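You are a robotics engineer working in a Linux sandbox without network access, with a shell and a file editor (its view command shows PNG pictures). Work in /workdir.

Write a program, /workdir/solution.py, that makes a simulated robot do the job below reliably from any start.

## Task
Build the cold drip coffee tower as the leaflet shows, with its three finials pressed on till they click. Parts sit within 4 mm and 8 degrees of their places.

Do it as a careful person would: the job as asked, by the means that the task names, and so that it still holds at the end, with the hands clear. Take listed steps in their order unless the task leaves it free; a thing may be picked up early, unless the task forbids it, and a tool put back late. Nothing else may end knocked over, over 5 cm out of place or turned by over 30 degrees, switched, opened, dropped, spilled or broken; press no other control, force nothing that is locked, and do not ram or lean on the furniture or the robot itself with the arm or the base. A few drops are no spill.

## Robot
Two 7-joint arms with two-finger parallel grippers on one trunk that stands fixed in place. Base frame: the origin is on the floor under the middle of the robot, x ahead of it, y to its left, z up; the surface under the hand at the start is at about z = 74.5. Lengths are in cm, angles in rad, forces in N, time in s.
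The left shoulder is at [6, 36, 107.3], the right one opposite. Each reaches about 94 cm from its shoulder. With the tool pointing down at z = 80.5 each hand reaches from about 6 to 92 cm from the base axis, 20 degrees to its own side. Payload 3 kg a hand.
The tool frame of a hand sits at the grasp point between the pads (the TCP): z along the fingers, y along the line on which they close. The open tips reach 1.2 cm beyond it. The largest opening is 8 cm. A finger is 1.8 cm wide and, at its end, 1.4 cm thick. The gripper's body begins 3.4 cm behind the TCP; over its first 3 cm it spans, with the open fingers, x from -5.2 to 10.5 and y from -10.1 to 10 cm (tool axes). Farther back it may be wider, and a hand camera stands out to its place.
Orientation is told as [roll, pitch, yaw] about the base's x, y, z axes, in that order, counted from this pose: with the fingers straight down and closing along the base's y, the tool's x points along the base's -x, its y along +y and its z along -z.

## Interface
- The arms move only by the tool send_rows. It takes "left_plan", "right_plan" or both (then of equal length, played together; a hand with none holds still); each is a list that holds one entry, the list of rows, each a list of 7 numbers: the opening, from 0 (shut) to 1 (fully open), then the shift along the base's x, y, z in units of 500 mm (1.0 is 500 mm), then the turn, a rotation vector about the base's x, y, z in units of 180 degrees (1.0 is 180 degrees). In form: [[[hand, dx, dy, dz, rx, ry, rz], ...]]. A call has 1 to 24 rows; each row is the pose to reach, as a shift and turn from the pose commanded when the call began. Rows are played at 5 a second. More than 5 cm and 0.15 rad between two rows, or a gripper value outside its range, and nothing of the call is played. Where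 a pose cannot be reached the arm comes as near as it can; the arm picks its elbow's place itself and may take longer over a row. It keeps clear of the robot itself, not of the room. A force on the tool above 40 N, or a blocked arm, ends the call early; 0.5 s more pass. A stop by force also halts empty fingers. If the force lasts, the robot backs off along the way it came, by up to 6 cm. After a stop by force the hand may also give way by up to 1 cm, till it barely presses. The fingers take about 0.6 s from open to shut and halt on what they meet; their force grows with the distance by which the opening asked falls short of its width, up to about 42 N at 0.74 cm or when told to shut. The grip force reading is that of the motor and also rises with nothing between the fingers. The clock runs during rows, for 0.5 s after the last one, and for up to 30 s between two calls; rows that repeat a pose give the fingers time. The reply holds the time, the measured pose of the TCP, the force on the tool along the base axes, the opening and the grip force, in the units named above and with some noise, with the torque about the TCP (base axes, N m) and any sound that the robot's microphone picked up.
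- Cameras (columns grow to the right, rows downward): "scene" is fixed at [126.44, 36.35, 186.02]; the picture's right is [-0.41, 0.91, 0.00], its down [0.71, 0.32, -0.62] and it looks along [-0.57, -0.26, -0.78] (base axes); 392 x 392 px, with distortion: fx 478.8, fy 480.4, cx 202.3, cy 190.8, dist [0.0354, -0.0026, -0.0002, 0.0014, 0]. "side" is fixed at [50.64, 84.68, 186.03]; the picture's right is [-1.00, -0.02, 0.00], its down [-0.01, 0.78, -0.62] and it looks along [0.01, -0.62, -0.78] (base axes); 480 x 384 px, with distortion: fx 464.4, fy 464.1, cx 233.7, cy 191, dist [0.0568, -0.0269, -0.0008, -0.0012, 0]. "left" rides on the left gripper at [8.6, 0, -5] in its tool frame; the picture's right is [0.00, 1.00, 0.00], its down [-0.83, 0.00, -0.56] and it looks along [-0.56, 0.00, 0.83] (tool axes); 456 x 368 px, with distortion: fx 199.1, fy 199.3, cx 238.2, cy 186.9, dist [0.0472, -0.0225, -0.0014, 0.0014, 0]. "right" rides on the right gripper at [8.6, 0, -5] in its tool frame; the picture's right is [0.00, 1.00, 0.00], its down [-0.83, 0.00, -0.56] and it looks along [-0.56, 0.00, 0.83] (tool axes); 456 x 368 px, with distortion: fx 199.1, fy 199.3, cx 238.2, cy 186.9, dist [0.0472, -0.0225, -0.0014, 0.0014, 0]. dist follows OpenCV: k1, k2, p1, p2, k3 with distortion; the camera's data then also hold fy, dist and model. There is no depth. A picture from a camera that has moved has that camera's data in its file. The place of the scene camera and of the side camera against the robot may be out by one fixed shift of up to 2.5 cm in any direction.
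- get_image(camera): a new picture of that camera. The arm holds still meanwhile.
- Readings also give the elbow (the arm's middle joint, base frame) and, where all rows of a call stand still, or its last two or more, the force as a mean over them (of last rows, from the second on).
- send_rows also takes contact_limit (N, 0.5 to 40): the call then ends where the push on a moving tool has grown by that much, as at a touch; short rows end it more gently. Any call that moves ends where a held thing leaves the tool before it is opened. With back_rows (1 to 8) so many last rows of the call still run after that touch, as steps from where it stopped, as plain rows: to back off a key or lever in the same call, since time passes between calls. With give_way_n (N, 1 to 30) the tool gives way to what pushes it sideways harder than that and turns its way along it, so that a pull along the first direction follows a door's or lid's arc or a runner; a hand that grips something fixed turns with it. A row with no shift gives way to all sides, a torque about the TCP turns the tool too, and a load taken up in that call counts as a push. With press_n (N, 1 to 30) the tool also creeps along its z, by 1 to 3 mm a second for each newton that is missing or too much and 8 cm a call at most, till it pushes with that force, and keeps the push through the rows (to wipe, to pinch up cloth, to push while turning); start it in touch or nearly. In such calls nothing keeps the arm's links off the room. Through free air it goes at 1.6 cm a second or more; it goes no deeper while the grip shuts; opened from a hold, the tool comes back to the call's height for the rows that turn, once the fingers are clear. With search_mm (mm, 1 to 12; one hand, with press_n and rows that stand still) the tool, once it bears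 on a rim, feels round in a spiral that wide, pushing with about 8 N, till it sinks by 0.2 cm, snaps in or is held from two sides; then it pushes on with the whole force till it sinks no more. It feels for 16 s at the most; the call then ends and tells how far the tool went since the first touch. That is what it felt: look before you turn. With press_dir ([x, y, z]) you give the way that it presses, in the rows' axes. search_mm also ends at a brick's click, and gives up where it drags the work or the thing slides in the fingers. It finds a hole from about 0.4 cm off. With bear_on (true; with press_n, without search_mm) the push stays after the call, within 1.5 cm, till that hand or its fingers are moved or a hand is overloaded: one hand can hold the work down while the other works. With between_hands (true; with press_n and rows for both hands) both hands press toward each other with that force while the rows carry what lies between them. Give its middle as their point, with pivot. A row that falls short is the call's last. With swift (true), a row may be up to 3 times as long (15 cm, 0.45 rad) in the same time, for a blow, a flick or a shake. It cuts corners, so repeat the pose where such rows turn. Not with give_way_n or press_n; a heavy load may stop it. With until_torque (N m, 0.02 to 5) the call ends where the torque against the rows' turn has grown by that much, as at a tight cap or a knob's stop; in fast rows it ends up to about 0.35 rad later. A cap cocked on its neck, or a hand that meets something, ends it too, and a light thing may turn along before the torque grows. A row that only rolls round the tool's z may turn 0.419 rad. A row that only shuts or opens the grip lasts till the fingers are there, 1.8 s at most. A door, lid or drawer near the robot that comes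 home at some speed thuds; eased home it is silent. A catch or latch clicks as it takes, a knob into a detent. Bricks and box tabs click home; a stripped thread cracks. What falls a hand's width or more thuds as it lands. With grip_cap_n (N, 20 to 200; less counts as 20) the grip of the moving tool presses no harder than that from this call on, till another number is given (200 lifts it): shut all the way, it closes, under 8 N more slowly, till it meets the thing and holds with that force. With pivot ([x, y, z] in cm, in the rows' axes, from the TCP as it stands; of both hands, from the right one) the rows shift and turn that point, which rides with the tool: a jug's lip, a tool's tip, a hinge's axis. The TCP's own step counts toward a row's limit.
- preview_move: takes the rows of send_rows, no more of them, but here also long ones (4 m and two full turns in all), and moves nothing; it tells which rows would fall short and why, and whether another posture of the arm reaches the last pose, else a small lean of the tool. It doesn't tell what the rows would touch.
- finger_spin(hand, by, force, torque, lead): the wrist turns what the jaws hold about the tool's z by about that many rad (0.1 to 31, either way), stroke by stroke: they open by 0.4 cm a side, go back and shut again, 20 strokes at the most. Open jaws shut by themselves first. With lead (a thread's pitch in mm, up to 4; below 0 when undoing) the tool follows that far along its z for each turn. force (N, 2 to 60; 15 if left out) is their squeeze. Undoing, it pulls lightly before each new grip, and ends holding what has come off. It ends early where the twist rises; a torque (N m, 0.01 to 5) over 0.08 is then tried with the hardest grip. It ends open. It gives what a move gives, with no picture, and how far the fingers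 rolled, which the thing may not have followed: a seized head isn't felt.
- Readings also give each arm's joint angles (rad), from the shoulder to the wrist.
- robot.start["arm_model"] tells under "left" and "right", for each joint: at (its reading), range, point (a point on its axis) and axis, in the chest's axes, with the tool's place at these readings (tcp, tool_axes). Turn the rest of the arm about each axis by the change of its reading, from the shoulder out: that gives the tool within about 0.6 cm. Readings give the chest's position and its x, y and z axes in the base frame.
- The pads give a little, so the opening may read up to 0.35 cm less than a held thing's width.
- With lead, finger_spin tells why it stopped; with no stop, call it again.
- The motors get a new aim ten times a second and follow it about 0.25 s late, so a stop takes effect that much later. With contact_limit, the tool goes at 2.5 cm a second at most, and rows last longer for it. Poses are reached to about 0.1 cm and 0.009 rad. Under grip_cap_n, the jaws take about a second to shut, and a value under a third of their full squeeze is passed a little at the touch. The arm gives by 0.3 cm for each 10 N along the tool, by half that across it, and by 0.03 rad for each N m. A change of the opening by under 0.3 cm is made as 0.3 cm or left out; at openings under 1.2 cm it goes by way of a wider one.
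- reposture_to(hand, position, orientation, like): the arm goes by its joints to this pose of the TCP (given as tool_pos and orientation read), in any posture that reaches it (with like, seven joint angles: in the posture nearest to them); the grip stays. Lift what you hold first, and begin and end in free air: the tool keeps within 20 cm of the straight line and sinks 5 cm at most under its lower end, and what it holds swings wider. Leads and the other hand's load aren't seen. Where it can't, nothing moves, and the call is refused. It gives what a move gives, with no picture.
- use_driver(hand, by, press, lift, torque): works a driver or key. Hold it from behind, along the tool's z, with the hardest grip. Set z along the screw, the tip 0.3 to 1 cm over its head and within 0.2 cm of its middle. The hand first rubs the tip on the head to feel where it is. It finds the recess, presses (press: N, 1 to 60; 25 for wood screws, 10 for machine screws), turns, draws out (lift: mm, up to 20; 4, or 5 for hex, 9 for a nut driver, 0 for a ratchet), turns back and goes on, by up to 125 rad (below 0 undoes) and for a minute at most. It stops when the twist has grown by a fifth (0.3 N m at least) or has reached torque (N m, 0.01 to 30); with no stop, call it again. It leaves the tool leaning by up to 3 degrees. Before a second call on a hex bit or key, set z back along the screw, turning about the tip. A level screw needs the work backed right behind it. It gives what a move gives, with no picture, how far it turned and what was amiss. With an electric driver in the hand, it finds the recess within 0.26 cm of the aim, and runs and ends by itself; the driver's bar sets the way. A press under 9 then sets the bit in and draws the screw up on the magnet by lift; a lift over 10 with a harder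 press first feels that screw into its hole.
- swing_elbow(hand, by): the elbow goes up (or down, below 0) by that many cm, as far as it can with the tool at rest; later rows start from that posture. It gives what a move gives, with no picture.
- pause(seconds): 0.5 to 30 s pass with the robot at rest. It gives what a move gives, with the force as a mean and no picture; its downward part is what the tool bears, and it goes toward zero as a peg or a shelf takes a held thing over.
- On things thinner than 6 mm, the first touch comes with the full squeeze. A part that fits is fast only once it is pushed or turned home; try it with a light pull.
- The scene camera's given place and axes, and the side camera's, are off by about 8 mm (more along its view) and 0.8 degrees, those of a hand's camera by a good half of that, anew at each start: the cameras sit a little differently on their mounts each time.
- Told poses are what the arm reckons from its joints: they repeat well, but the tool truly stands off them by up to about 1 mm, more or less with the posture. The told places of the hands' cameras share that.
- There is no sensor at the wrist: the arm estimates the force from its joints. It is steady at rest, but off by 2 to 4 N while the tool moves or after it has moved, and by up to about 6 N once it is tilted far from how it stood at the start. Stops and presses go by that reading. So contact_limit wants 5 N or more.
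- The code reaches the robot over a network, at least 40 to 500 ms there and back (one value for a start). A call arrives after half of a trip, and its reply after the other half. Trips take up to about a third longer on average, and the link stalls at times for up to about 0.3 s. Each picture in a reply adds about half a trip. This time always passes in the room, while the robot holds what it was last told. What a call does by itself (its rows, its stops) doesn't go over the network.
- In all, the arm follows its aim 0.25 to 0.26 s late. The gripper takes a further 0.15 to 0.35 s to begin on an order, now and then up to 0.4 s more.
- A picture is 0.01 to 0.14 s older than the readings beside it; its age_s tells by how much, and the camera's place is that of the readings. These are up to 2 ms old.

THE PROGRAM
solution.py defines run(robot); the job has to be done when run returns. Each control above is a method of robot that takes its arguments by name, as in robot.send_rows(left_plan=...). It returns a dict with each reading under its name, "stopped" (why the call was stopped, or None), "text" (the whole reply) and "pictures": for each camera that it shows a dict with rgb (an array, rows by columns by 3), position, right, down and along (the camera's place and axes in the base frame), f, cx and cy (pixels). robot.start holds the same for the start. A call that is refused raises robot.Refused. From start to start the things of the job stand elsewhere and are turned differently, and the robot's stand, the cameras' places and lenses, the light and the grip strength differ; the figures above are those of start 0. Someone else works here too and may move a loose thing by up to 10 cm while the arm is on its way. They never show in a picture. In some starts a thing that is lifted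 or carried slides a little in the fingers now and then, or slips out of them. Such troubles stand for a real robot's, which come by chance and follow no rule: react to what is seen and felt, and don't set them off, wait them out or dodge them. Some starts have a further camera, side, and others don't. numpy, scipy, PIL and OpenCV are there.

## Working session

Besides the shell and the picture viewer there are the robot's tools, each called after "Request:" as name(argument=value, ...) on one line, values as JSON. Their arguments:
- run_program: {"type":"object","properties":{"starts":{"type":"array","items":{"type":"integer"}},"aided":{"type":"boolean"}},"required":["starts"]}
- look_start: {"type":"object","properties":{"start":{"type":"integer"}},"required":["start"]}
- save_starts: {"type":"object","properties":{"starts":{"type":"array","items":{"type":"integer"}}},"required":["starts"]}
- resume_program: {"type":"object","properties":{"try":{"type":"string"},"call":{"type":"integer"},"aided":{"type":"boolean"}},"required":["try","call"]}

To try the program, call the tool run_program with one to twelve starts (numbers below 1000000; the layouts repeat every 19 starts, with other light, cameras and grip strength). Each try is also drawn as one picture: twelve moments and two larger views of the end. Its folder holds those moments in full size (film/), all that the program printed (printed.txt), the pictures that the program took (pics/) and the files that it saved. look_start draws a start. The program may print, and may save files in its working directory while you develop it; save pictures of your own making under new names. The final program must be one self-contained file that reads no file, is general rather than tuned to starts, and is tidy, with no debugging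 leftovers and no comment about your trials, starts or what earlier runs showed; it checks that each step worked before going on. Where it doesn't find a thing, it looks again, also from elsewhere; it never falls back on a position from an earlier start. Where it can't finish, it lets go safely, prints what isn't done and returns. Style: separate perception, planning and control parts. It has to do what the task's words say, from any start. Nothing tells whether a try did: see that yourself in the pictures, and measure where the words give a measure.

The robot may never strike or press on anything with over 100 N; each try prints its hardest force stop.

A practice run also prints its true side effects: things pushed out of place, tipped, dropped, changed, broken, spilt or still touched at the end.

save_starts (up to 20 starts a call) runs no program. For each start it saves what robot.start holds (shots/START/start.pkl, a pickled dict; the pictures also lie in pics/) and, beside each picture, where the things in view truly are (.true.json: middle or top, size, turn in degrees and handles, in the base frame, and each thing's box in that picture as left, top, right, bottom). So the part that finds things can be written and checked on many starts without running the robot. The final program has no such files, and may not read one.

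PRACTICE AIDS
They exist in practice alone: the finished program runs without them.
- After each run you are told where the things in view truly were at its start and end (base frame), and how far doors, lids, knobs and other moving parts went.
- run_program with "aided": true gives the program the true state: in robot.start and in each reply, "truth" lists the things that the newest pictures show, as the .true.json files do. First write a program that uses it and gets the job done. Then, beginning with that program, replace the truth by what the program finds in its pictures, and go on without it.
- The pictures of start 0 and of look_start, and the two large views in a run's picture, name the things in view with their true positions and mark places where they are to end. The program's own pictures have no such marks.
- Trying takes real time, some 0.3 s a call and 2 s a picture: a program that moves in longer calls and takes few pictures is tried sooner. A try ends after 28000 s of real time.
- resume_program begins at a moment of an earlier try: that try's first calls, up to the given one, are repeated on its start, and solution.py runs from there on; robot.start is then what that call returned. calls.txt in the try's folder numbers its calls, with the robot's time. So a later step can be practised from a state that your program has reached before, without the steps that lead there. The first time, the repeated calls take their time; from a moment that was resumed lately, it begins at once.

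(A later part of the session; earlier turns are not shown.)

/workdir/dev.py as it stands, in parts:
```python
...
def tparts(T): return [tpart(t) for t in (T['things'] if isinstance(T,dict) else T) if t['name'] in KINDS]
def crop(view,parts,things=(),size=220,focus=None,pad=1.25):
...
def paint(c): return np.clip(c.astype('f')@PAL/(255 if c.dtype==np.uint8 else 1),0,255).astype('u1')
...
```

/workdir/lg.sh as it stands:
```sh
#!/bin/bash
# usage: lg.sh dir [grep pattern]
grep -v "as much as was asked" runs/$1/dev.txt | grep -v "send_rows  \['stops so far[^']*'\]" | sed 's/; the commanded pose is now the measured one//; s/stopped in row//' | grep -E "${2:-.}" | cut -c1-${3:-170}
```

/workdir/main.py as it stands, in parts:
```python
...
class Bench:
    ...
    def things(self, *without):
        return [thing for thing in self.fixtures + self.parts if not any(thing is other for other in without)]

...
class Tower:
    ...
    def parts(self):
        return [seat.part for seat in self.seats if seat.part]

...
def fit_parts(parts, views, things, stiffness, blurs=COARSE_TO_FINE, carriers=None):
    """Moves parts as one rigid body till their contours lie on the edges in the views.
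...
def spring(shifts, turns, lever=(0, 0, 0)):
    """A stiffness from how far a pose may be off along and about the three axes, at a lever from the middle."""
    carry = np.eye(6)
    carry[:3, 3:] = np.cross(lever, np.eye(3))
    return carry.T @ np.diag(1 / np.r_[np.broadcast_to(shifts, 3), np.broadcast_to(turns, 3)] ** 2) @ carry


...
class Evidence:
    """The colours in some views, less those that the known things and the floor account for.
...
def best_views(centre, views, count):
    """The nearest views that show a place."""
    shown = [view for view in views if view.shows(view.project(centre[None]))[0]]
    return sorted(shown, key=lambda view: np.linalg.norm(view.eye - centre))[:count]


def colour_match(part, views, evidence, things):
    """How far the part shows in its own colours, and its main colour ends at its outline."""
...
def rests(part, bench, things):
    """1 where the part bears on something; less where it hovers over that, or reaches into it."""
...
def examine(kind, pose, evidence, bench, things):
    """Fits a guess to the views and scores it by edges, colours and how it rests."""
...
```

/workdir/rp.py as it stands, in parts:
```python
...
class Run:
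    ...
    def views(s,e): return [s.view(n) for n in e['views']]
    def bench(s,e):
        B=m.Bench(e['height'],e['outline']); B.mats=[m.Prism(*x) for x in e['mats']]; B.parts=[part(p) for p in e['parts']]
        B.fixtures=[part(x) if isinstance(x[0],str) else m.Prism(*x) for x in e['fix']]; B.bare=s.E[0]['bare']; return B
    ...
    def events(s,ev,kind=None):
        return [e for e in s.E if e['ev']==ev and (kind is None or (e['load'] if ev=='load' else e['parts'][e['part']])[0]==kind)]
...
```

Request:
run_program(starts=[0,2,7,10,11,13,15,17], aided=true)

```text
start 0: the program ran to its end; ended at 1027 s after 778 calls; force stops 0; side effects: none; picture: runs/013_start0/film.png
truly, at the start (base frame, cm): drip tower base middle [44.1, 3.4, 76.3], turned 85.0 degrees; drip carafe middle [51.9, 23.2, 79.3], turned -86.0 degrees; short tower post middle [62.9, 30.4, 81.8], turned -86.0 degrees; long tower post middle [63.0, -14.3, 82.4], turned -96.0 degrees; short tower post middle [63.2, 25.9, 81.8], turned -86.0 degrees; long tower post middle [62.5, -18.7, 82.4], turned -96.0 degrees; short tower post middle [63.5, 21.5, 81.8], turned -86.0 degrees; long tower post middle [62.0, -23.2, 82.4], turned -96.0 degrees; tower deck middle [46.0, 36.5, 77.1], turned -86.0 degrees; tower deck middle [44.8, -28.6, 77.1], turned -96.0 degrees; grounds glass middle [74.6, 38.3, 77.3], turned 104.0 degrees; filter stone middle [36.3, 23.6, 78.6], turned 28.0 degrees; water flask middle [65.1, -33.0, 80.4], turned 3.0 degrees; flask lid middle [54.3, -15.8, 77.0], turned -96.0 degrees; finial middle [46.0, -10.5, 76.5], turned -60.0 degrees; finial middle [41.7, -16.2, 76.5], turned -90.0 degrees
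truly, at the end (base frame, cm): drip tower base middle [44.1, 3.4, 76.3], turned 85.0 degrees; drip carafe middle [44.2, 3.4, 80.5], turned -115.0 degrees; short tower post middle [46.7, -2.2, 83.0], turned -104.0 degrees; long tower post middle [46.8, -2.2, 94.9], turned -90.0 degrees; short tower post middle [37.9, 4.0, 83.0], turned -37.0 degrees; long tower post middle [37.9, 4.0, 94.9], turned -81.0 degrees; short tower post middle [47.6, 8.5, 83.0], turned -123.0 degrees; long tower post middle [47.7, 8.5, 95.0], turned -108.0 degrees; tower deck middle [44.1, 3.5, 100.6], turned -155.0 degrees; tower deck middle [44.1, 3.4, 87.6], turned 85.0 degrees; grounds glass middle [44.1, 3.4, 89.8], turned 167.0 degrees; filter stone middle [44.1, 3.4, 92.0], turned 28.0 degrees; water flask middle [44.2, 3.6, 102.9], turned 8.0 degrees; flask lid middle [44.2, 3.7, 109.5], turned -93.0 degrees; finial middle [37.9, 4.0, 102.1], turned -61.0 degrees; finial middle [47.7, 8.5, 102.1], turned -90.0 degrees
Trying again: the carafe is not where it was
Trying again: the carafe is not where it was
Trying again: the long post slipped out of the right hand
The tower is built.

start 2: the program ran to its end; ended at 1279 s after 803 calls; force stops 0; side effects: none; picture: runs/013_start2/film.png
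truly, at the start (base frame, cm): drip tower base middle [58.6, 0.5, 76.3], turned 79.0 degrees; drip carafe middle [64.7, 18.5, 79.3], turned 161.0 degrees; short tower post middle [74.2, 27.6, 81.8], turned -91.0 degrees; long tower post middle [73.0, -18.0, 82.4], turned -90.0 degrees; short tower post middle [74.1, 23.1, 81.8], turned -91.0 degrees; long tower post middle [73.0, -22.5, 82.4], turned -90.0 degrees; short tower post middle [74.0, 18.6, 81.8], turned -91.0 degrees; long tower post middle [73.0, -27.0, 82.4], turned -90.0 degrees; tower deck middle [57.9, 35.1, 77.1], turned -91.0 degrees; tower deck middle [56.5, -34.2, 77.1], turned -90.0 degrees; grounds glass middle [82.7, 31.0, 77.3], turned -130.0 degrees; filter stone middle [49.3, 23.0, 79.1], turned -15.0 degrees; water flask middle [75.6, -43.4, 80.4], turned 113.0 degrees; flask lid middle [66.3, -19.9, 77.0], turned -153.0 degrees; finial middle [58.1, -22.4, 76.5], turned -4.0 degrees; finial middle [59.8, -14.3, 75.5], turned -92.0 degrees
truly, at the end (base frame, cm): drip tower base middle [58.6, 0.5, 76.3], turned 79.0 degrees; drip carafe middle [58.6, 0.5, 80.5], turned 147.0 degrees; short tower post middle [62.7, 5.1, 83.0], turned -136.0 degrees; long tower post middle [60.6, -5.4, 94.9], turned -87.0 degrees; short tower post middle [52.5, 1.7, 83.0], turned -61.0 degrees; long tower post middle [52.5, 1.7, 94.9], turned -94.0 degrees; short tower post middle [60.6, -5.4, 83.0], turned 178.0 degrees; long tower post middle [62.7, 5.2, 94.9], turned -93.0 degrees; tower deck middle [58.6, 0.6, 100.6], turned -161.0 degrees; tower deck middle [58.7, 0.5, 87.6], turned -41.0 degrees; grounds glass middle [58.7, 0.5, 89.8], turned -110.0 degrees; filter stone middle [58.8, 0.5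, 92.0], turned -16.0 degrees; water flask middle [58.6, 0.6, 102.9], turned 67.0 degrees; flask lid middle [58.6, 0.5, 109.5], turned -158.0 degrees; finial middle [52.5, 1.7, 102.1], turned -4.0 degrees; finial middle [60.6, -5.4, 102.1], turned -92.0 degrees
Trying again: the left arm was held up: None
Trying again: the left arm was held up: None
Trying again: the flask slipped out of the right hand
Trying again: the flask slipped out of the right hand
The tower is built.

start 7: the program ran to its end; ended at 1057 s after 699 calls; force stops 0; side effects: none; picture: runs/013_start7/film.png
truly, at the start (base frame, cm): drip tower base middle [46.5, 10.6, 76.3], turned -98.0 degrees; drip carafe middle [42.3, 27.4, 79.3], turned 42.0 degrees; short tower post middle [56.5, 35.7, 81.8], turned -99.0 degrees; long tower post middle [58.0, -8.0, 82.4], turned -90.0 degrees; short tower post middle [55.8, 31.3, 81.8], turned -99.0 degrees; long tower post middle [58.0, -12.5, 82.4], turned -90.0 degrees; short tower post middle [55.0, 26.9, 81.8], turned -99.0 degrees; long tower post middle [58.0, -17.0, 82.4], turned -90.0 degrees; tower deck middle [41.4, 45.5, 77.1], turned -99.0 degrees; tower deck middle [41.5, -24.2, 77.1], turned -90.0 degrees; grounds glass middle [56.8, 59.2, 77.3], turned -12.0 degrees; filter stone middle [35.2, 32.7, 79.1], turned -99.0 degrees; water flask middle [63.0, -32.2, 80.4], turned 72.0 degrees; flask lid middle [50.3, -7.4, 77.0], turned -116.0 degrees; finial middle [43.5, -10.1, 76.5], turned 145.0 degrees; finial middle [36.1, -13.6, 76.5], turned 130.0 degrees
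truly, at the end (base frame, cm): drip tower base middle [46.5, 10.6, 76.3], turned -98.0 degrees; drip carafe middle [46.5, 10.7, 80.5], turned 35.0 degrees; short tower post middle [52.6, 9.8, 83.0], turned -67.0 degrees; long tower post middle [52.7, 9.8, 94.9], turned -93.0 degrees; short tower post middle [44.2, 16.4, 83.0], turned -102.0 degrees; long tower post middle [42.8, 5.7, 94.9], turned -93.0 degrees; short tower post middle [42.7, 5.8, 83.0], turned -121.0 degrees; long tower post middle [44.2, 16.3, 94.9], turned -45.0 degrees; tower deck middle [46.5, 10.7, 87.6], turned -98.0 degrees; tower deck middle [46.6, 10.6, 100.6], turned 142.0 degrees; grounds glass middle [46.5, 10.7, 89.8], turned -28.0 degrees; filter stone middle [46.6, 10.7, 92.0], turned -99.0 degrees; water flask middle [46.6, 10.7, 102.9], turned 74.0 degrees; flask lid middle [46.5, 10.7, 109.5], turned -117.0 degrees; finial middle [42.8, 5.7, 102.1], turned 145.0 degrees; finial middle [44.2, 16.3, 102.1], turned 131.0 degrees
The tower is built.

start 10: the program ran to its end; ended at 1192 s after 850 calls; force stops 0; side effects: none; picture: runs/013_start10/film.png
truly, at the start (base frame, cm): drip tower base middle [45.7, -1.3, 76.3], turned -104.0 degrees; drip carafe middle [49.8, 16.6, 79.3], turned 157.0 degrees; short tower post middle [58.7, 27.2, 81.8], turned -93.0 degrees; long tower post middle [58.0, -18.0, 82.4], turned -90.0 degrees; short tower post middle [58.4, 22.7, 81.8], turned -93.0 degrees; long tower post middle [58.0, -22.5, 82.4], turned -90.0 degrees; short tower post middle [58.2, 18.2, 81.8], turned -93.0 degrees; long tower post middle [58.0, -27.0, 82.4], turned -90.0 degrees; tower deck middle [42.6, 35.3, 77.1], turned -93.0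 degrees; tower deck middle [41.5, -34.2, 77.1], turned -90.0 degrees; grounds glass middle [59.7, 32.8, 79.9], turned -87.0 degrees; filter stone middle [37.7, 18.4, 79.1], turned 167.0 degrees; water flask middle [72.1, -41.8, 77.5], turned 73.0 degrees; flask lid middle [49.5, -20.5, 77.0], turned -90.0 degrees; finial middle [47.5, -13.1, 75.5], turned 19.0 degrees; finial middle [39.3, -20.6, 76.5], turned -90.0 degrees
truly, at the end (base frame, cm): drip tower base middle [45.7, -1.3, 76.3], turned -104.0 degrees; drip carafe middle [45.6, -1.2, 80.5], turned 127.0 degrees; short tower post middle [41.4, -5.8, 83.0], turned -114.0 degrees; long tower post middle [41.4, -5.8, 94.9], turned -86.0 degrees; short tower post middle [51.7, -2.8, 83.0], turned -18.0 degrees; long tower post middle [51.6, -2.8, 95.0], turned -103.0 degrees; short tower post middle [44.0, 4.7, 83.0], turned -89.0 degrees; long tower post middle [44.0, 4.7, 94.9], turned -73.0 degrees; tower deck middle [45.7, -1.3, 100.6], turned -104.0 degrees; tower deck middle [45.7, -1.3, 87.6], turned 16.0 degrees; grounds glass middle [45.8, -1.3, 89.8], turned -103.0 degrees; filter stone middle [45.7, -1.4, 92.0], turned 167.0 degrees; water flask middle [45.8, -1.4, 102.9], turned 47.0 degrees; flask lid middle [45.7, -1.4, 109.5], turned -93.0 degrees; finial middle [51.6, -2.8, 102.1], turned 48.0 degrees; finial middle [41.4, -5.8, 102.1], turned -91.0 degrees
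Trying again: the carafe slipped out of the left hand
Trying again: the grounds glass is not where it was
The tower is built.

start 11: the program ran to its end; ended at 1324 s after 803 calls; force stops 0; side effects: none; picture: runs/013_start11/film.png
truly, at the start (base frame, cm): drip tower base middle [54.4, 5.8, 76.3], turned -26.0 degrees; drip carafe middle [59.6, 24.3, 79.3], turned -136.0 degrees; short tower post middle [65.9, 32.5, 81.8], turned -89.0 degrees; long tower post middle [69.7, -13.1, 82.4], turned -91.0 degrees; short tower post middle [66.0, 28.0, 81.8], turned -89.0 degrees; long tower post middle [69.6, -17.6, 82.4], turned -91.0 degrees; short tower post middle [66.1, 23.5, 81.8], turned -89.0 degrees; long tower post middle [69.5, -22.1, 82.4], turned -91.0 degrees; tower deck middle [49.2, 39.3, 77.1], turned -89.0 degrees; tower deck middle [52.8, -29.0, 77.1], turned -91.0 degrees; grounds glass middle [68.2, 47.4, 79.9], turned -125.0 degrees; filter stone middle [46.7, 27.1, 79.1], turned 89.0 degrees; water flask middle [71.4, -40.7, 80.4], turned 97.0 degrees; flask lid middle [61.1, -15.4, 77.0], turned -91.0 degrees; finial middle [39.3, -15.5, 75.5], turned 94.0 degrees; finial middle [54.4, -15.2, 76.5], turned -157.0 degrees
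truly, at the end (base frame, cm): drip tower base middle [54.4, 5.8, 76.3], turned -26.0 degrees; drip carafe middle [54.4, 5.8, 80.5], turned -150.0 degrees; short tower post middle [48.2, 5.3, 83.1], turned -63.0 degrees; long tower post middle [57.8, 0.6, 94.9], turned -83.0 degrees; short tower post middle [57.1, 11.3, 83.0], turned -91.0 degrees; long tower post middle [48.2, 5.3, 95.0], turned -82.0 degrees; short tower post middle [57.9, 0.6, 83.0], turned -83.0 degrees; long tower post middle [57.1, 11.3, 94.9], turned -92.0 degrees; tower deck middle [54.4, 5.8, 100.6], turned -146.0 degrees; tower deck middle [54.4, 5.7, 87.6], turned 94.0 degrees; grounds glass middle [54.3, 5.6, 89.8], turned -151.0 degrees; filter stone middle [54.4, 5.6, 92.0], turned 84.0 degrees; water flask middle [54.4, 5.9, 102.9], turned 97.0 degrees; flask lid middle [54.4, 5.9, 109.5], turned -96.0 degrees; finial middle [57.1, 11.3, 102.1], turned -156.0 degrees; finial middle [48.2, 5.3, 102.1], turned -146.0 degrees
Trying again: the finial does not go in
Trying again: the finial has shifted
The tower is built.

start 13: the program ran to its end; ended at 1141 s after 750 calls; force stops 0; side effects: none; picture: runs/013_start13/film.png
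truly, at the start (base frame, cm): drip tower base middle [60.7, 8.8, 76.3], turned -103.0 degrees; drip carafe middle [67.1, 24.8, 79.3], turned -110.0 degrees; short tower post middle [75.4, 36.8, 81.8], turned -81.0 degrees; long tower post middle [73.0, -8.0, 82.4], turned -90.0 degrees; short tower post middle [76.1, 32.4, 81.8], turned -81.0 degrees; long tower post middle [73.0, -12.5, 82.4], turned -90.0 degrees; short tower post middle [76.9, 28.0, 81.8], turned -81.0 degrees; long tower post middle [73.0, -17.0, 82.4], turned -90.0 degrees; tower deck middle [58.0, 41.3, 77.1], turned -81.0 degrees; tower deck middle [56.5, -24.2, 77.1], turned -90.0 degrees; grounds glass middle [85.3, 46.4, 77.3], turned -80.0 degrees; filter stone middle [56.2, 27.1, 79.1], turned -81.0 degrees; water flask middle [75.3, -34.3, 80.4], turned -114.0 degrees; flask lid middle [64.5, -10.5, 77.0], turned -90.0 degrees; finial middle [57.0, -8.0, 76.5], turned -90.0 degrees; finial middle [54.5, -12.5, 76.5], turned -90.0 degrees
truly, at the end (base frame, cm): drip tower base middle [60.7, 8.8, 76.3], turned -103.0 degrees; drip carafe middle [60.7, 8.8, 80.5], turned -140.0 degrees; short tower post middle [56.4, 4.3, 83.0], turned -80.0 degrees; long tower post middle [56.5, 4.3, 95.0], turned -91.0 degrees; short tower post middle [66.7, 7.4, 83.0], turned -122.0 degrees; long tower post middle [66.7, 7.3, 94.9], turned -111.0 degrees; short tower post middle [58.9, 14.7, 83.0], turned -87.0 degrees; long tower post middle [58.9, 14.8, 95.0], turned -60.0 degrees; tower deck middle [60.7, 8.8, 87.6], turned -103.0 degrees; tower deck middle [60.7, 8.8, 100.6], turned -103.0 degrees; grounds glass middle [60.8, 8.8, 89.8], turned 76.0 degrees; filter stone middle [60.8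, 8.8, 92.0], turned -76.0 degrees; water flask middle [60.7, 8.8, 102.9], turned -105.0 degrees; flask lid middle [60.8, 8.9, 109.5], turned -86.0 degrees; finial middle [56.5, 4.2, 102.1], turned -93.0 degrees; finial middle [58.9, 14.8, 102.1], turned -89.0 degrees
Trying again: the left arm was held up: None
Trying again: the left arm was held up: None
The tower is built.

start 15: the program ran to its end; ended at 774 s after 550 calls; force stops 0; side effects: none; picture: runs/013_start15/film.png
truly, at the start (base frame, cm): drip tower base middle [52.6, 9.2, 76.3], turned -103.0 degrees; drip carafe middle [56.4, 29.7, 79.3], turned 67.0 degrees; short tower post middle [65.2, 35.0, 81.8], turned -95.0 degrees; long tower post middle [63.0, -8.0, 82.4], turned -90.0 degrees; short tower post middle [64.8, 30.5, 81.8], turned -95.0 degrees; long tower post middle [63.0, -12.5, 82.4], turned -90.0 degrees; short tower post middle [64.4, 26.0, 81.8], turned -95.0 degrees; long tower post middle [63.0, -17.0, 82.4], turned -90.0 degrees; tower deck middle [49.4, 43.5, 77.1], turned -95.0 degrees; tower deck middle [46.5, -24.2, 77.1], turned -90.0 degrees; grounds glass middle [60.9, 55.3, 77.7], turned 154.0 degrees; filter stone middle [40.0, 29.9, 79.1], turned 146.0 degrees; water flask middle [63.3, -35.4, 80.4], turned 16.0 degrees; flask lid middle [54.5, -10.5, 77.0], turned -90.0 degrees; finial middle [58.5, -3.1, 75.5], turned -10.0 degrees; finial middle [44.4, -14.1, 76.5], turned -93.0 degrees
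truly, at the end (base frame, cm): drip tower base middle [52.6, 9.2, 76.3], turned -103.0 degrees; drip carafe middle [52.6, 9.2, 80.5], turned 56.0 degrees; short tower post middle [58.6, 7.8, 83.0], turned -63.0 degrees; long tower post middle [42.1, 61.9, 81.4], turned -82.0 degrees; short tower post middle [48.3, 4.7, 83.1], turned -144.0 degrees; long tower post middle [63.0, -12.5, 82.4], turned -90.0 degrees; short tower post middle [50.8, 15.1, 83.1], turned -92.0 degrees; long tower post middle [63.0, -17.0, 82.4], turned -90.0 degrees; tower deck middle [49.4, 43.5, 77.1], turned -95.0 degrees; tower deck middle [52.5, 9.2, 87.6], turned 137.0 degrees; grounds glass middle [52.5, 9.2, 89.8], turned 91.0 degrees; filter stone middle [68.0, -4.0, 76.0], turned 32.0 degrees; water flask middle [63.3, -35.4, 80.4], turned 16.0 degrees; flask lid middle [54.5, -10.5, 77.0], turned -90.0 degrees; finial middle [50.1, -42.0, 75.5], turned 180.0 degrees; finial middle [44.4, -14.1, 76.5], turned -93.0 degrees
Trying again: the filter stone slipped out of the left hand
Trying again: no grip was found for the filter stone
Trying again: no grip was found for the filter stone
Trying again: no grip was found for the filter stone
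Trying again: no grip was found for the filter stone
Trying again: no grip was found for the filter stone
Trying again: no grip was found for the filter stone
Trying again: no grip was found for the filter stone
Trying again: no grip was found for the filter stone
Not done: filter stone, long post, deck, finial, flask, lid.

start 17: the program ran to its end; ended at 1161 s after 751 calls; force stops 0; side effects: none; picture: runs/013_start17/film.png
truly, at the start (base frame, cm): drip tower base middle [57.5, 4.5, 76.3], turned -126.0 degrees; drip carafe middle [63.7, 23.3, 79.3], turned -58.0 degrees; short tower post middle [73.6, 32.6, 81.8], turned -90.0 degrees; long tower post middle [73.0, -13.0, 82.4], turned -90.0 degrees; short tower post middle [73.6, 28.1, 81.8], turned -90.0 degrees; long tower post middle [73.0, -17.5, 82.4], turned -90.0 degrees; short tower post middle [73.5, 23.6, 81.8], turned -90.0 degrees; long tower post middle [73.0, -22.0, 82.4], turned -90.0 degrees; tower deck middle [57.1, 39.9, 77.1], turned -90.0 degrees; tower deck middle [56.5, -29.2, 77.1], turned -90.0 degrees; grounds glass middle [82.2, 49.2, 77.3], turned 119.0 degrees; filter stone middle [51.8, 24.4, 79.1], turned 92.0 degrees; water flask middle [76.7, -36.9, 80.4], turned 159.0 degrees; flask lid middle [64.5, -15.5, 77.0], turned -90.0 degrees; finial middle [58.2, -18.1, 76.5], turned -40.0 degrees; finial middle [52.9, -10.9, 76.5], turned 119.0 degrees
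truly, at the end (base frame, cm): drip tower base middle [57.5, 4.5, 76.3], turned -126.0 degrees; drip carafe middle [57.6, 4.4, 80.5], turned -72.0 degrees; short tower post middle [51.9, 2.0, 83.0], turned -45.0 degrees; long tower post middle [62.5, 0.9, 94.9], turned -82.0 degrees; short tower post middle [62.6, 0.9, 83.0], turned -32.0 degrees; long tower post middle [51.9, 2.0, 94.9], turned -68.0 degrees; short tower post middle [58.1, 10.7, 83.0], turned -107.0 degrees; long tower post middle [58.1, 10.6, 94.9], turned -71.0 degrees; tower deck middle [57.5, 4.5, 100.6], turned -126.0 degrees; tower deck middle [57.6, 4.5, 87.6], turned -125.0 degrees; grounds glass middle [57.5, 4.6, 89.8], turned 126.0 degrees; filter stone middle [57.6, 4.5, 92.0], turned 95.0 degrees; water flask middle [57.6, 4.5, 102.9], turned 165.0 degrees; flask lid middle [57.5, 4.6, 109.5], turned -82.0 degrees; finial middle [51.9, 2.0, 102.1], turned -40.0 degrees; finial middle [62.5, 0.9, 102.1], turned 119.0 degrees
Trying again: the finial has been moved
Trying again: the lid is not where it was
The tower is built.
```

```bash
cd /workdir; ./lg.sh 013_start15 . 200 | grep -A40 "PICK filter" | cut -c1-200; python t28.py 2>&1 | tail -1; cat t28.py
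```

```text
485s c347 p100 PICK filter stone left c3.9 seat lean 15 slant 15
488s c349 p101   confirm [39.89 29.99 79.22] err[-0.11  0.09  0.12] t0.0/0 s0.69
491s c351 p101   gap 1.23 q [-0.24 -0.08  0.44  2.71  0.02  0.77 -0.09]
495s c353 p101     send_rows  15 (left hand): the held thing left the tool; the commanded pose is now the ['heard: thud, thud'] [60.12, 1.57, 103.7] [-0.5, -0.2, -0.3] 0.0
495s c353 p101 MISHAP the filter stone slipped out of the left hand
508s c367 p105 search_near filter stone []
516s c375 p107   elbow [ 0.09 -0.75  0.51  2.63  0.4   1.3   0.33] [ 0.3  -0.69  0.33  2.64  0.27  1.25  0.45] [ 0.03 -0.04  0.02]
541s c394 p113   elbow [-0.18 -0.53  0.68  2.46  0.45  1.16  1.28] [ 0.08 -0.46  0.45  2.47  0.31  1.11  1.39] [ 0.02  0.04 -0.01]
557s c407 p116   elbow [ 0.05 -0.58  0.72  2.46  0.45  1.26  0.5 ] [ 0.33 -0.49  0.48  2.47  0.3   1.2   0.62] [0.05 0.01 0.02]
582s c428 p123 search_table {}
593s c432 p124   elbow [ 0.05  0.76  0.66  1.5  -0.51  1.05  0.69] [ 0.23  0.69  0.42  1.51 -0.32  1.    0.59] [0.   0.03 0.  ]
595s c435 p125 inspect long post 2 [63.01 -8.01 82.42] err[ 0.01 -0.01  0.02] t0.0/0 s0.73 moved 0.1
609s c443 p127 inspect long post 2 [62.9  -7.88 82.58] err[-0.1   0.12  0.18] t0.0/0 s0.76 moved 0.2
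617s c447 p128   confirm [62.91 -7.89 82.57] err[-0.09  0.11  0.17] t0.0/0 s0.76
617s c447 p128 PICK long post left c3.2 rest lean 0 slant 0
620s c449 p129   confirm [62.92 -7.89 82.59] err[-0.08  0.11  0.19] t0.0/0 s0.76
624s c451 p129   gap 1.87 q [ 0.18  0.82  0.65  1.43 -0.54  1.07 -0.9 ]
625s c452 p129   elbow [ 0.18  0.82  0.65  1.43 -0.54  1.07 -0.9 ] [ 0.37  0.74  0.38  1.45 -0.3   1.01 -1.01] [-0.04  0.01  0.03]
632s c456 p130   load [0. 0. 0.] [-0. -0. -0.] s0.74
635s c458 p131   load [0. 0. 0.] [-0. -0. -0.] s0.75
636s c459 p131   over [42.   62.04 82.66] err[-0.1   0.14  0.16] t0.0/0 s0.75 lean 0
638s c460 p131   left 0.20
642s c462 p131 PUTBY long post [42.   62.06 81.65] [-0. -0.  1.]
653s c472 p134 inspect filter stone 3 [67.9  -3.82 76.16] err[-0.1   0.18  0.16] t104.4/104 s0.61 moved 1.1
653s c472 p134 MISHAP no grip was found for the filter stone
661s c481 p137 inspect filter stone 3 [67.91 -3.83 76.14] err[-0.09  0.17  0.14] t104.3/104 s0.56 moved 0.0
661s c481 p137 MISHAP no grip was found for the filter stone
678s c492 p140 inspect filter stone 3 [67.9  -3.84 76.16] err[-0.1   0.16  0.16] t104.6/104 s0.60 moved 0.0
678s c492 p140 MISHAP no grip was found for the filter stone
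695s c503 p143 inspect filter stone 3 [67.9  -3.83 76.12] err[-0.1   0.17  0.12] t104.3/104 s0.46 moved 0.0
695s c503 p143 MISHAP no grip was found for the filter stone
712s c514 p146 inspect filter stone 3 [67.89 -3.83 76.11] err[-0.11  0.17  0.11] t104.4/104 s0.59 moved 0.0
712s c514 p146 MISHAP no grip was found for the filter stone
731s c525 p149 inspect filter stone 3 [67.9  -3.84 76.18] err[-0.1   0.16  0.18] t104.6/104 s0.56 moved 0.1
731s c525 p149 MISHAP no grip was found for the filter stone
748s c536 p152 inspect filter stone 3 [67.92 -3.81 76.15] err[-0.08  0.19  0.15] t104.5/104 s0.53 moved 0.0
748s c536 p152 MISHAP no grip was found for the filter stone
768s c548 p155 inspect filter stone 3 [67.92 -3.84 76.13] err[-0.08  0.16  0.13] t104.4/104 s0.62 moved 0.0
768s c548 p155 MISHAP no grip was found for the filter stone
774s c550 p155 END cpu 122
IndexError: list index out of range
from rp import *
import sys
R=Run(sys.argv[1]); c=np.array(eval(sys.argv[2])); r=float(sys.argv[3]); ims=[]
for n in eval(sys.argv[4]):
    v=R.view(n); k=m.Kind('x',m.FINIAL.solids); k.reach=r; p=m.Part(k,m.make_pose(c-k.middle))
    im=crop(v,[],size=300,focus=p,pad=1.); cv2.putText(im,str(n),(3,15),0,.5,(0,255,0)); ims.append(im)
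print(cv2.imwrite('v/a.png',np.vstack([np.hstack(ims[i:i+5]+[ims[0]*0]*(5-len(ims[i:i+5]))) for i in range(0,len(ims),5)])))
```

View /workdir/runs/013_start15/film.png

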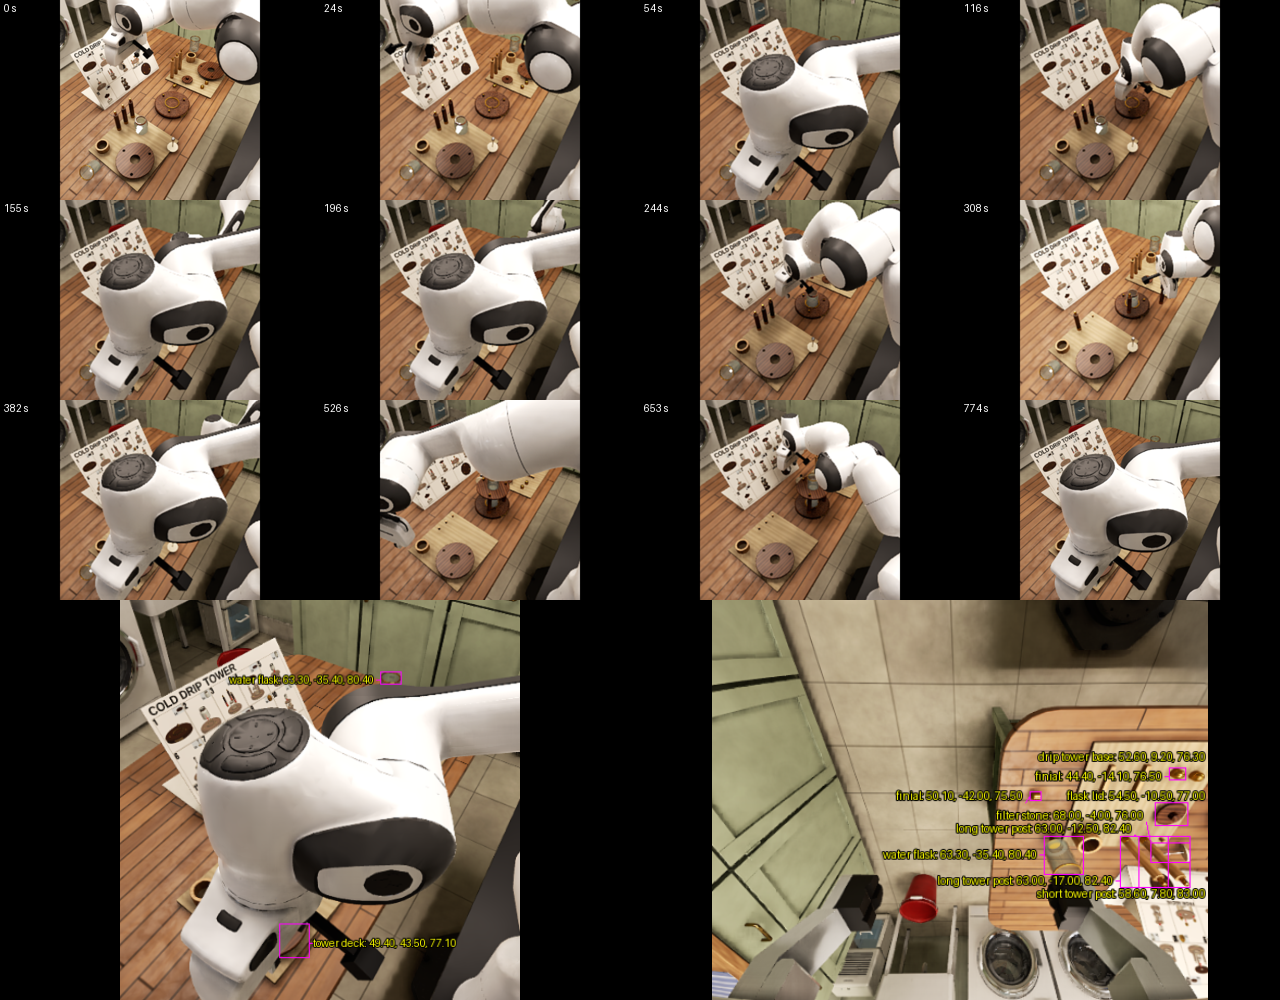

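```bash
cd /workdir && for s in 0 2 13; do echo "== $s"; ./lg.sh 013_start$s . 210 | grep -v "elbow\|  load\|tower True\|confirm" | grep -B3 -A4 "MISHAP" | cut -c1-210; done
```

```text
== 0
125s c88 p27 inspect finial 3 [ 41.68 -16.11  76.5 ] err[-0.02  0.09  0.  ] t0.0/0 s0.72 moved 0.1
134s c97 p30 inspect finial 3 [ 41.13 -11.82  76.54] err[-0.57  4.38  0.04] t0.0/0 s0.71 moved 0.1
150s c108 p33 inspect carafe 3 NONE 
150s c108 p33 MISHAP the carafe is not where it was
165s c122 p37 search_near carafe ['[51.78 23.37 78.87] err[-0.12  0.17 -0.43] t3.6/0 s0.41']
175s c131 p40 inspect carafe 3 NONE 
175s c131 p40 MISHAP the carafe is not where it was
189s c145 p44 search_near carafe ['[51.84 23.34 78.88] err[-0.06  0.14 -0.42] t2.5/0 s0.40']
203s c156 p47 inspect carafe 3 [51.86 23.21 79.11] err[-0.04  0.01 -0.19] t0.0/0 s0.38 moved 0.3
206s c159 p48 PICK carafe left c2.1 seat lean 0 slant 0
214s c164 p49   gap 5.94 q [ 0.2   0.23  0.06  2.48 -0.03  0.44 -0.23]
--
644s c475 p139 inspect long post 2 [ 61.97 -23.13  82.46] err[-0.03  0.07  0.06] t0.0/0 s0.62 moved 0.0
647s c478 p140 PICK long post right c2.3 seat lean 0 slant 0
654s c482 p141     send_rows  6 (right hand): the held thing left the tool; the commanded pose is now the [] [61.91, -23.12, 91.11] [-1.1, -1.1, -2.1] 0.0
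654s c482 p141 MISHAP the long post slipped out of the right hand
666s c496 p145 search_near long post ['[46.75 -2.11 94.9 ] err[-0.05  0.09  0.  ] t0.0/0 s0.63', '[37.9   4.11 94.91] err[0.   0.11 0.01] t0.0/0 s0.69', '[ 61.97 -23.15  82.43] err[-0.03  0.05  0.03] t0.1/0 s0.
674s c502 p147 inspect long post 2 [ 61.95 -23.12  82.36] err[-0.05  0.08 -0.04] t0.0/0 s0.66 moved 0.1
679s c506 p148 PICK long post right c3.1 seat lean 0 slant 0
686s c510 p149   gap 1.95 q [ 0.38  0.3  -0.15  2.12  0.06  0.73  0.7 ]
== 2
200s c124 p37 inspect short post 2 [74.06 18.46 81.97] err[ 0.06 -0.14  0.17] t0.0/0 s0.66 moved 0.2
206s c128 p38 PICK short post left c2.0 seat lean 0 slant 0
215s c132 p39   gap 0.88 q [-0.    0.69  0.31  1.57 -0.24  0.93 -0.67]
223s c137 p40 MISHAP the left arm was held up: None
230s c140 p40 MISHAP the left arm was held up: None
238s c147 p42   over [66.97 50.97 82.02] err[ 0.27  0.37 -0.28] t0.0/5 s0.47 lean 2
241s c148 p42   left -0.14
244s c150 p42 PUTBY short post [67.03 50.93 80.68] [ 0. -0.  1.]
259s c158 p44 inspect short post 2 [74.14 27.36 81.93] err[ 0.04 -0.14  0.13] t0.0/0 s0.74 moved 0.1
--
1066s c667 p190 inspect flask 3 [ 75.58 -43.38  80.35] err[-0.02  0.02 -0.05] t0.0/0 s0.54 moved 0.1
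1072s c671 p191 PICK flask right c1.9 seat lean 0 slant 0
1082s c676 p192     send_rows  6 (right hand): the held thing left the tool; the commanded pose is now the [] [75.61, -43.39, 88.73] [-0.4, 0.9, 0.0] 4.97
1082s c676 p192 MISHAP the flask slipped out of the right hand
1101s c692 p196 search_near flask ['[ 80.49 -51.27  77.44] err[-0.01  0.03 -0.06] t90.7/90 s0.51']
1114s c701 p199 inspect flask 3 [ 80.46 -51.22  77.44] err[-0.04  0.08 -0.06] t90.0/90 s0.64 moved 0.1
1120s c705 p200 PICK flask right c7.8 seat lean 15 slant 90
1129s c709 p201   gap 5.9 q [-0.51  1.04  0.35  1.22 -0.13  0.75 -2.4 ]
1131s c711 p201     send_rows  7 (right hand): the held thing left the tool; the commanded pose is now the [] [73.09, -43.23, 94.57] [-0.6, -0.6, -0.1] 0.79
1131s c711 p201 MISHAP the flask slipped out of the right hand
1151s c725 p205 search_near flask ['[ 81.06 -51.39  77.39] err[ 0.06  0.01 -0.11] t90.9/90 s0.52']
1169s c736 p208 inspect flask 3 [ 80.99 -51.33  77.46] err[-0.01  0.07 -0.04] t90.0/90 s0.66 moved 0.1
1174s c740 p209 PICK flask right c10.5 seat lean 15 slant 90
1184s c744 p210   gap 5.76 q [-0.28  1.02  0.01  1.18  0.26  0.78 -2.56]
== 13
272s c178 p53 inspect short post 2 [76.24 32.17 81.85] err[ 0.14 -0.23  0.05] t0.0/0 s0.68 moved 0.1
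276s c181 p54 PICK short post left c1.9 seat lean 0 slant 0
283s c185 p55   gap 0.87 q [-0.31  0.72  0.45  1.55 -0.36  0.95 -1.06]
288s c187 p55 MISHAP the left arm was held up: None
297s c191 p55 MISHAP the left arm was held up: None
304s c198 p57   over [51.01 59.98 82.03] err[-0.29 -0.52 -0.07] t0.0/5 s0.40 lean 2
306s c199 p57   left 0.03
310s c201 p57 PUTBY short post [51.09 60.02 80.82] [-0. -0.  1.]
324s c209 p59 inspect short post 2 [75.52 36.67 81.83] err[ 0.12 -0.13  0.03] t0.0/0 s0.72 moved 0.1
```

```bash
cd /workdir && for s in 10 17; do echo "== $s"; ./lg.sh 013_start$s . 190 | grep -v "elbow\|  load\|tower True\|confirm" | grep -B2 -A4 "MISHAP" | cut -c1-190; done; echo == 11;  ./lg.sh 013_start11 . 200 | grep -v "elbow" | grep -B32 -A22 "does not go in" | cut -c1-190
```

```text
== 10
229s c143 p42   gap 5.92 q [ 0.07  0.26  0.32  2.46 -0.18  0.45  0.8 ]
231s c145 p42     send_rows  5 (left hand): the held thing left the tool; the commanded pose is now the  [] [50.0, 2.18, 85.26] [-2.3, -1.0, 1.1] 4.9
231s c145 p42 MISHAP the carafe slipped out of the left hand
246s c161 p46 search_near carafe []
323s c221 p64 search_table {}
339s c231 p67 inspect carafe 3 [50.65  9.43 78.26] err[ 0.05  0.03 -0.04] t0.0/0 s0.46 moved 0.5
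342s c234 p68 PICK carafe right c2.4 seat lean 0 slant 0
--
565s c396 p115 SEATED deck [45.7  -1.18 87.55] err[ 0.    0.02 -0.05] t0.0/0 s0.68 dyaw0.3 cpu 99
580s c407 p118 inspect grounds glass 3 NONE 
580s c407 p118 MISHAP the grounds glass is not where it was
596s c421 p122 search_near grounds glass ['[51.89 27.93 78.28] err[-0.01  0.03 -0.02] t90.9/90 s0.67']
608s c430 p125 inspect grounds glass 3 [51.84 27.75 78.31] err[-0.06 -0.15  0.01] t90.0/90 s0.70 moved 0.2
614s c434 p126 PICK grounds glass left c6.8 seat lean 33 slant 60
622s c438 p127   gap 5.49 q [-0.06  0.46  0.1   2.09  0.27  1.11 -2.28]
== 17
367s c230 p70 inspect deck 2 [ 56.57 -29.25  77.07] err[ 0.07 -0.05 -0.03] t0.0/0 s0.69 dyaw0.0 moved 0.0
367s c230 p70 GONE finial [ 49.12 -14.76  76.53] err[-3.78 -3.86  0.03] t0.0/0 s0.70
367s c230 p70 MISHAP the finial has been moved
383s c244 p74 search_near finial ['[ 58.25 -18.16  76.53] err[ 0.05 -0.06  0.03] t0.0/0 s0.74', '[ 53.03 -10.96  76.52] err[ 0.13 -0.06  0.02] t0.0/0 s0.72', '[ 50.68 -20.    76.56] err[-7.5
390s c250 p76 inspect deck 2 [ 56.56 -29.27  77.09] err[ 0.06 -0.07 -0.01] t0.0/0 s0.69 dyaw0.0 moved 0.0
395s c254 p77 PICK deck right c3.1 seat lean 0 slant 0
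402s c258 p78   gap 5.73 q [-0.17  0.42  0.2   2.28 -0.18  0.46 -0.35]
--
1066s c687 p200 SEATED flask [ 57.57   4.52 102.89] err[-0.03  0.02 -0.01] t0.0/0 s0.66 cpu 136
1078s c696 p203 inspect lid 3 NONE 
1078s c696 p203 MISHAP the lid is not where it was
1094s c710 p207 search_near lid ['[ 64.56 -15.56  76.96] err[ 0.06 -0.06 -0.04] t0.1/0 s0.68']
1107s c719 p210 inspect lid 3 [ 64.53 -15.56  76.99] err[ 0.03 -0.06 -0.01] t0.0/0 s0.53 moved 0.0
1113s c723 p211 PICK lid right c3.0 seat lean 0 slant 0
1120s c727 p212   gap 1.68 q [-0.07  0.62  0.42  1.93 -0.38  0.67 -0.46]
== 11
940s c609 p174   over [ 57.    11.47 103.72] err[-0.3   0.17  0.52] t0.0/89 s0.38 lean 0
942s c610 p174   left 1.09
960s c611 p174     send_rows  ['the left tool went since the first touch: [-0.04, -0.05, -0.03]'] [56.95, 11.23, 104.25] [-1.2, 1.1, 7.1] 1.97
961s c612 p174   over [ 56.9   11.42 103.26] err[-0.4   0.12  0.06] t0.0/89 s0.38 lean 0
962s c613 p174   left 1.04
979s c614 p174     send_rows  ['the left tool went since the first touch: [-0.07, -0.11, 0.0]'] [56.87, 11.13, 104.27] [-1.3, 0.5, 5.8] 1.97
981s c615 p174   over [ 56.91  11.32 103.29] err[-0.39  0.02  0.09] t0.0/89 s0.38 lean 0
982s c616 p174   left 1.06
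991s c626 p177   load [0. 0. 0.] [ 0. -0. -0.] s0.36
991s c626 p177   tower True 0.54 ['[56.99 11.47 94.98] err[-0.11  0.17 -0.02] t0.0/0 s0.72']
994s c628 p178   load [0. 0. 0.] [ 0. -0. -0.] s0.35
994s c628 p178   tower True 0.53 ['[57.   11.47 94.99] err[-0.1   0.17 -0.01] t0.0/0 s0.72']
996s c629 p178   over [ 56.99  11.48 103.74] err[-0.31  0.18  0.44] t0.0/85 s0.35 lean 0
997s c630 p178   left 1.07
1015s c631 p178     send_rows  ['the left tool went since the first touch: [-0.01, -0.12, 0.0]'] [56.99, 11.11, 104.29] [-0.3, 0.2, 7.8] 1.97
1016s c632 p178   over [ 56.97  11.32 103.3 ] err[-0.33  0.02  0.  ] t0.0/85 s0.35 lean 0
1017s c633 p178   left 1.04
1035s c634 p178     send_rows  ['the left tool went since the first touch: [-0.05, -0.06, 0.0]'] [56.93, 11.04, 104.27] [-0.8, 1.7, 7.3] 1.97
1036s c635 p178   over [ 56.91  11.24 103.27] err[-0.39 -0.06 -0.03] t0.0/85 s0.35 lean 0
1037s c636 p178   left 1.03
1046s c646 p181   load [0. 0. 0.] [ 0. -0. -0.] s0.38
1046s c646 p181   tower True 0.52 ['[56.94 11.41 95.01] err[-0.06  0.11  0.01] t0.0/0 s0.72']
1049s c648 p182   load [0. 0. 0.] [ 0. -0. -0.] s0.38
1049s c648 p182   tower True 0.52 ['[56.94 11.42 95.01] err[-0.06  0.12  0.01] t0.0/0 s0.72']
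1049s c648 p182   over [ 56.95  11.44 103.71] err[-0.35  0.14  0.41] t0.0/86 s0.38 lean 0
1051s c649 p182   left 1.03
1069s c650 p182     send_rows  ['the left tool went since the first touch: [-0.1, -0.1, 0.0]'] [56.91, 11.11, 104.26] [-0.4, 0.6, 7.3] 1.97
1070s c651 p182   over [ 56.92  11.36 103.27] err[-0.38  0.06 -0.03] t0.0/86 s0.38 lean 0
1071s c652 p182   left 1.03
1089s c653 p182     send_rows  ['the left tool went since the first touch: [-0.04, -0.03, -0.01]'] [56.88, 11.07, 104.23] [-1.1, 1.8, 7.1] 1.94
1090s c654 p182   over [ 56.84  11.28 103.23] err[-0.46 -0.02 -0.07] t0.0/86 s0.38 lean 0
1091s c655 p182   left 0.98
1093s c656 p182 MISHAP the finial does not go in
1100s c660 p183   load [0. 0. 0.] [ 0. -0. -0.] s0.37
1103s c662 p184   load [0. 0. 0.] [ 0. -0. -0.] s0.37
1104s c663 p184   over [45.99 55.98 76.72] err[-0.11 -0.02  0.22] t0.0/74 s0.37 lean 0
1106s c664 p184   left 0.50
1109s c666 p184 PUTBY finial [45.97 56.   76.05] [ 0. -0.  1.]
1121s c675 p187 inspect finial 3 [45.59 56.87 75.36] err[ 0.09  0.17 -0.04] t115.4/113 s0.59 moved 1.2
1132s c678 p188 MISHAP the finial has shifted
1148s c689 p191 inspect finial 3 [45.48 56.89 75.44] err[-0.02  0.19  0.04] t114.6/113 s0.69 moved 0.1
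1158s c692 p192   confirm [45.47 56.89 75.45] err[-0.03  0.19  0.05] t114.7/113 s0.69
1158s c692 p192 inspect finial 4 [45.47 56.89 75.45] err[-0.03  0.19  0.05] t114.6/113 s0.68 moved 0.0
1158s c692 p192 PICK finial left c12.1 seat lean 25 slant 90
1161s c694 p193   confirm [45.47 56.89 75.45] err[-0.03  0.19  0.05] t114.7/113 s0.69
1166s c697 p193   gap 1.88 q [-0.73  0.43  0.15  2.23  0.19  0.88  0.38]
1183s c708 p196   load [0. 0. 0.] [-0. -0. -0.] s0.64
1183s c708 p196   tower True 0.43 ['[56.98 11.47 94.99] err[-0.12  0.07 -0.01] t0.0/0 s0.72']
1185s c710 p197   load [0. 0. 0.] [-0. -0. -0.] s0.58
1185s c710 p197   tower True 0.41 ['[57.01 11.5  94.95] err[-0.09  0.1  -0.05] t0.0/0 s0.72']
1188s c711 p197   over [ 57.01  11.49 103.67] err[-0.09  0.09  0.07] t0.0/2 s0.58 lean 90
1190s c712 p197   left 0.07
1198s c719 p199 SEATED finial [ 56.99  11.36 102.23] err[-0.11  0.06  0.03] t0.0/0 s0.63 cpu 144
1208s c724 p200   left 0.01
1211s c725 p200     send_rows  ['heard: snap'] [57.22, 11.13, 104.32] [-2.9, 3.6, 30.0] 0.0
```

```bash
cd /workdir && export OMP_NUM_THREADS=1 && cat > t38.py <<'E'
from rp import *
import sys
def parts_of(p,ev,B):
    th=B.things(); V=m.best_views(p.centre,ev.views,5)
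    return m.fit_parts([p],V,th,m.spring(.01,.001),m.FINE)[1], m.colour_match(p,V,ev,th), m.rests(p,B,th)
rows=[]
for d,K,name,idx in [('013_start0','CARAFE','drip carafe',0),('013_start0','CARAFE','drip carafe',1),('013_start17','LID','flask lid',0)]:
    R=Run(d); e=R.events('inspect',K)[idx]; B=R.bench(e); V=R.views(e); p=B.parts.pop(e['part'])
    ev=m.Evidence(V,B,B.things()); q=[x for x in tparts([t for v in V for t in v.truth]) if x.kind is p.kind][-1]
    f=m.examine(p.kind,p.pose,ev,B,B.things())
    print(d,p.centre,q.centre,'fit',f.centre,f.axis,round(f.score,2),np.array(parts_of(f,ev,B)),'truth',np.array(parts_of(q,ev,B)))
    ims=[crop(v,[f],B.things(),focus=q) for v in V]
    for v in V:
        rgb=v.rgb; v.rgb=paint(ev.images[v][...,:8])[...,::-1]; ims.append(crop(v,[],focus=q)); v.rgb=rgb
    rows.append(np.hstack(ims))
cv2.imwrite('v/a.png',np.vstack(rows))
E
python t38.py; ./lg.sh 013_start13 . 250 | grep -A12 "^276s.*PICK"; ./lg.sh 013_start11 . 200 | grep -B14 "^940s.*over"
```

```text
013_start0 [51.83 23.35 78.87] [51.9 23.2 79.3] fit [51.81 23.17 78.83] [-0.    0.01  1.  ] 0.33 [0.32 0.33 0.98] truth [0.42 0.42 1.  ]
013_start0 [51.78 23.37 78.87] [51.9 23.2 79.3] fit [51.82 23.19 78.81] [-0.01 -0.    1.  ] 0.32 [0.34 0.31 0.98] truth [0.47 0.42 1.  ]
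013_start17 [ 64.53 -15.6   76.94] [ 64.5 -15.5  77. ] fit [ 64.53 -15.59  77.03] [-0.  0.  1.] 0.31 [0.67 0.14 1.  ] truth [0.64 0.15 1.  ]
276s c181 p54 PICK short post left c1.9 seat lean 0 slant 0
280s c183 p55   confirm [76.23 32.17 81.86] err[ 0.13 -0.23  0.06] t0.0/0 s0.68
283s c185 p55   gap 0.87 q [-0.31  0.72  0.45  1.55 -0.36  0.95 -1.06]
288s c187 p55 MISHAP the left arm was held up: None
291s c189 p55   elbow [ 0.01  0.65  0.7   1.85 -0.56  0.84 -1.2 ] [ 0.28  0.55  0.4   1.87 -0.3   0.77 -1.36] [ 0.04  0.04 -0.03]
297s c191 p55 MISHAP the left arm was held up: None
301s c195 p56   load [-0.5   0.11  3.55] [-0.26 -2.22  0.01] s0.40
303s c197 p57   load [0. 0. 0.] [ 0.  0. -0.] s0.40
304s c198 p57   over [51.01 59.98 82.03] err[-0.29 -0.52 -0.07] t0.0/5 s0.40 lean 2
306s c199 p57   left 0.03
310s c201 p57 PUTBY short post [51.09 60.02 80.82] [-0. -0.  1.]
324s c209 p59 inspect short post 2 [75.52 36.67 81.83] err[ 0.12 -0.13  0.03] t0.0/0 s0.72 moved 0.1
329s c212 p60   confirm [75.52 36.66 81.83] err[ 0.12 -0.14  0.03] t0.0/0 s0.72
865s c568 p164   left 0.00
868s c569 p164     send_rows  ['heard: snap'] [48.36, 5.57, 104.33] [-1.3, -1.9, 28.5] 0.0
889s c582 p167 inspect finial 3 [ 39.27 -15.46  75.34] err[-0.03  0.04 -0.16] t118.6/88 s0.50 moved 0.4
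906s c587 p168   confirm [ 39.26 -15.44  75.41] err[-0.04  0.06 -0.09] t118.5/88 s0.50
906s c587 p168 inspect finial 4 [ 39.08 -15.41  76.03] err[-0.22  0.09  0.53] t0.0/88 s0.43 moved 0.7
916s c591 p169   confirm [ 39.07 -15.39  76.02] err[-0.23  0.11  0.52] t0.0/88 s0.50
916s c591 p169 inspect finial 5 [ 39.  -15.4  75.9] err[-0.3  0.1  0.4] t0.0/88 s0.43 moved 0.1
916s c591 p169 PICK finial left c3.9 seat lean 0 slant 0
921s c594 p170   confirm [ 39.03 -15.36  75.89] err[-0.27  0.14  0.39] t0.0/88 s0.50
926s c597 p170   gap 2.0 q [ 0.72  0.59  0.29  1.97 -0.27  0.62 -1.43]
936s c606 p173   load [0. 0. 0.] [ 0. -0. -0.] s0.39
936s c606 p173   tower True 0.56 ['[56.99 11.51 94.98] err[-0.11  0.11 -0.02] t0.1/0 s0.72']
938s c608 p174   load [0. 0. 0.] [ 0. -0. -0.] s0.38
938s c608 p174   tower True 0.55 ['[57.   11.51 94.98] err[-0.1   0.11 -0.02] t0.0/0 s0.72']
940s c609 p174   over [ 57.    11.47 103.72] err[-0.3   0.17  0.52] t0.0/89 s0.38 lean 0
```

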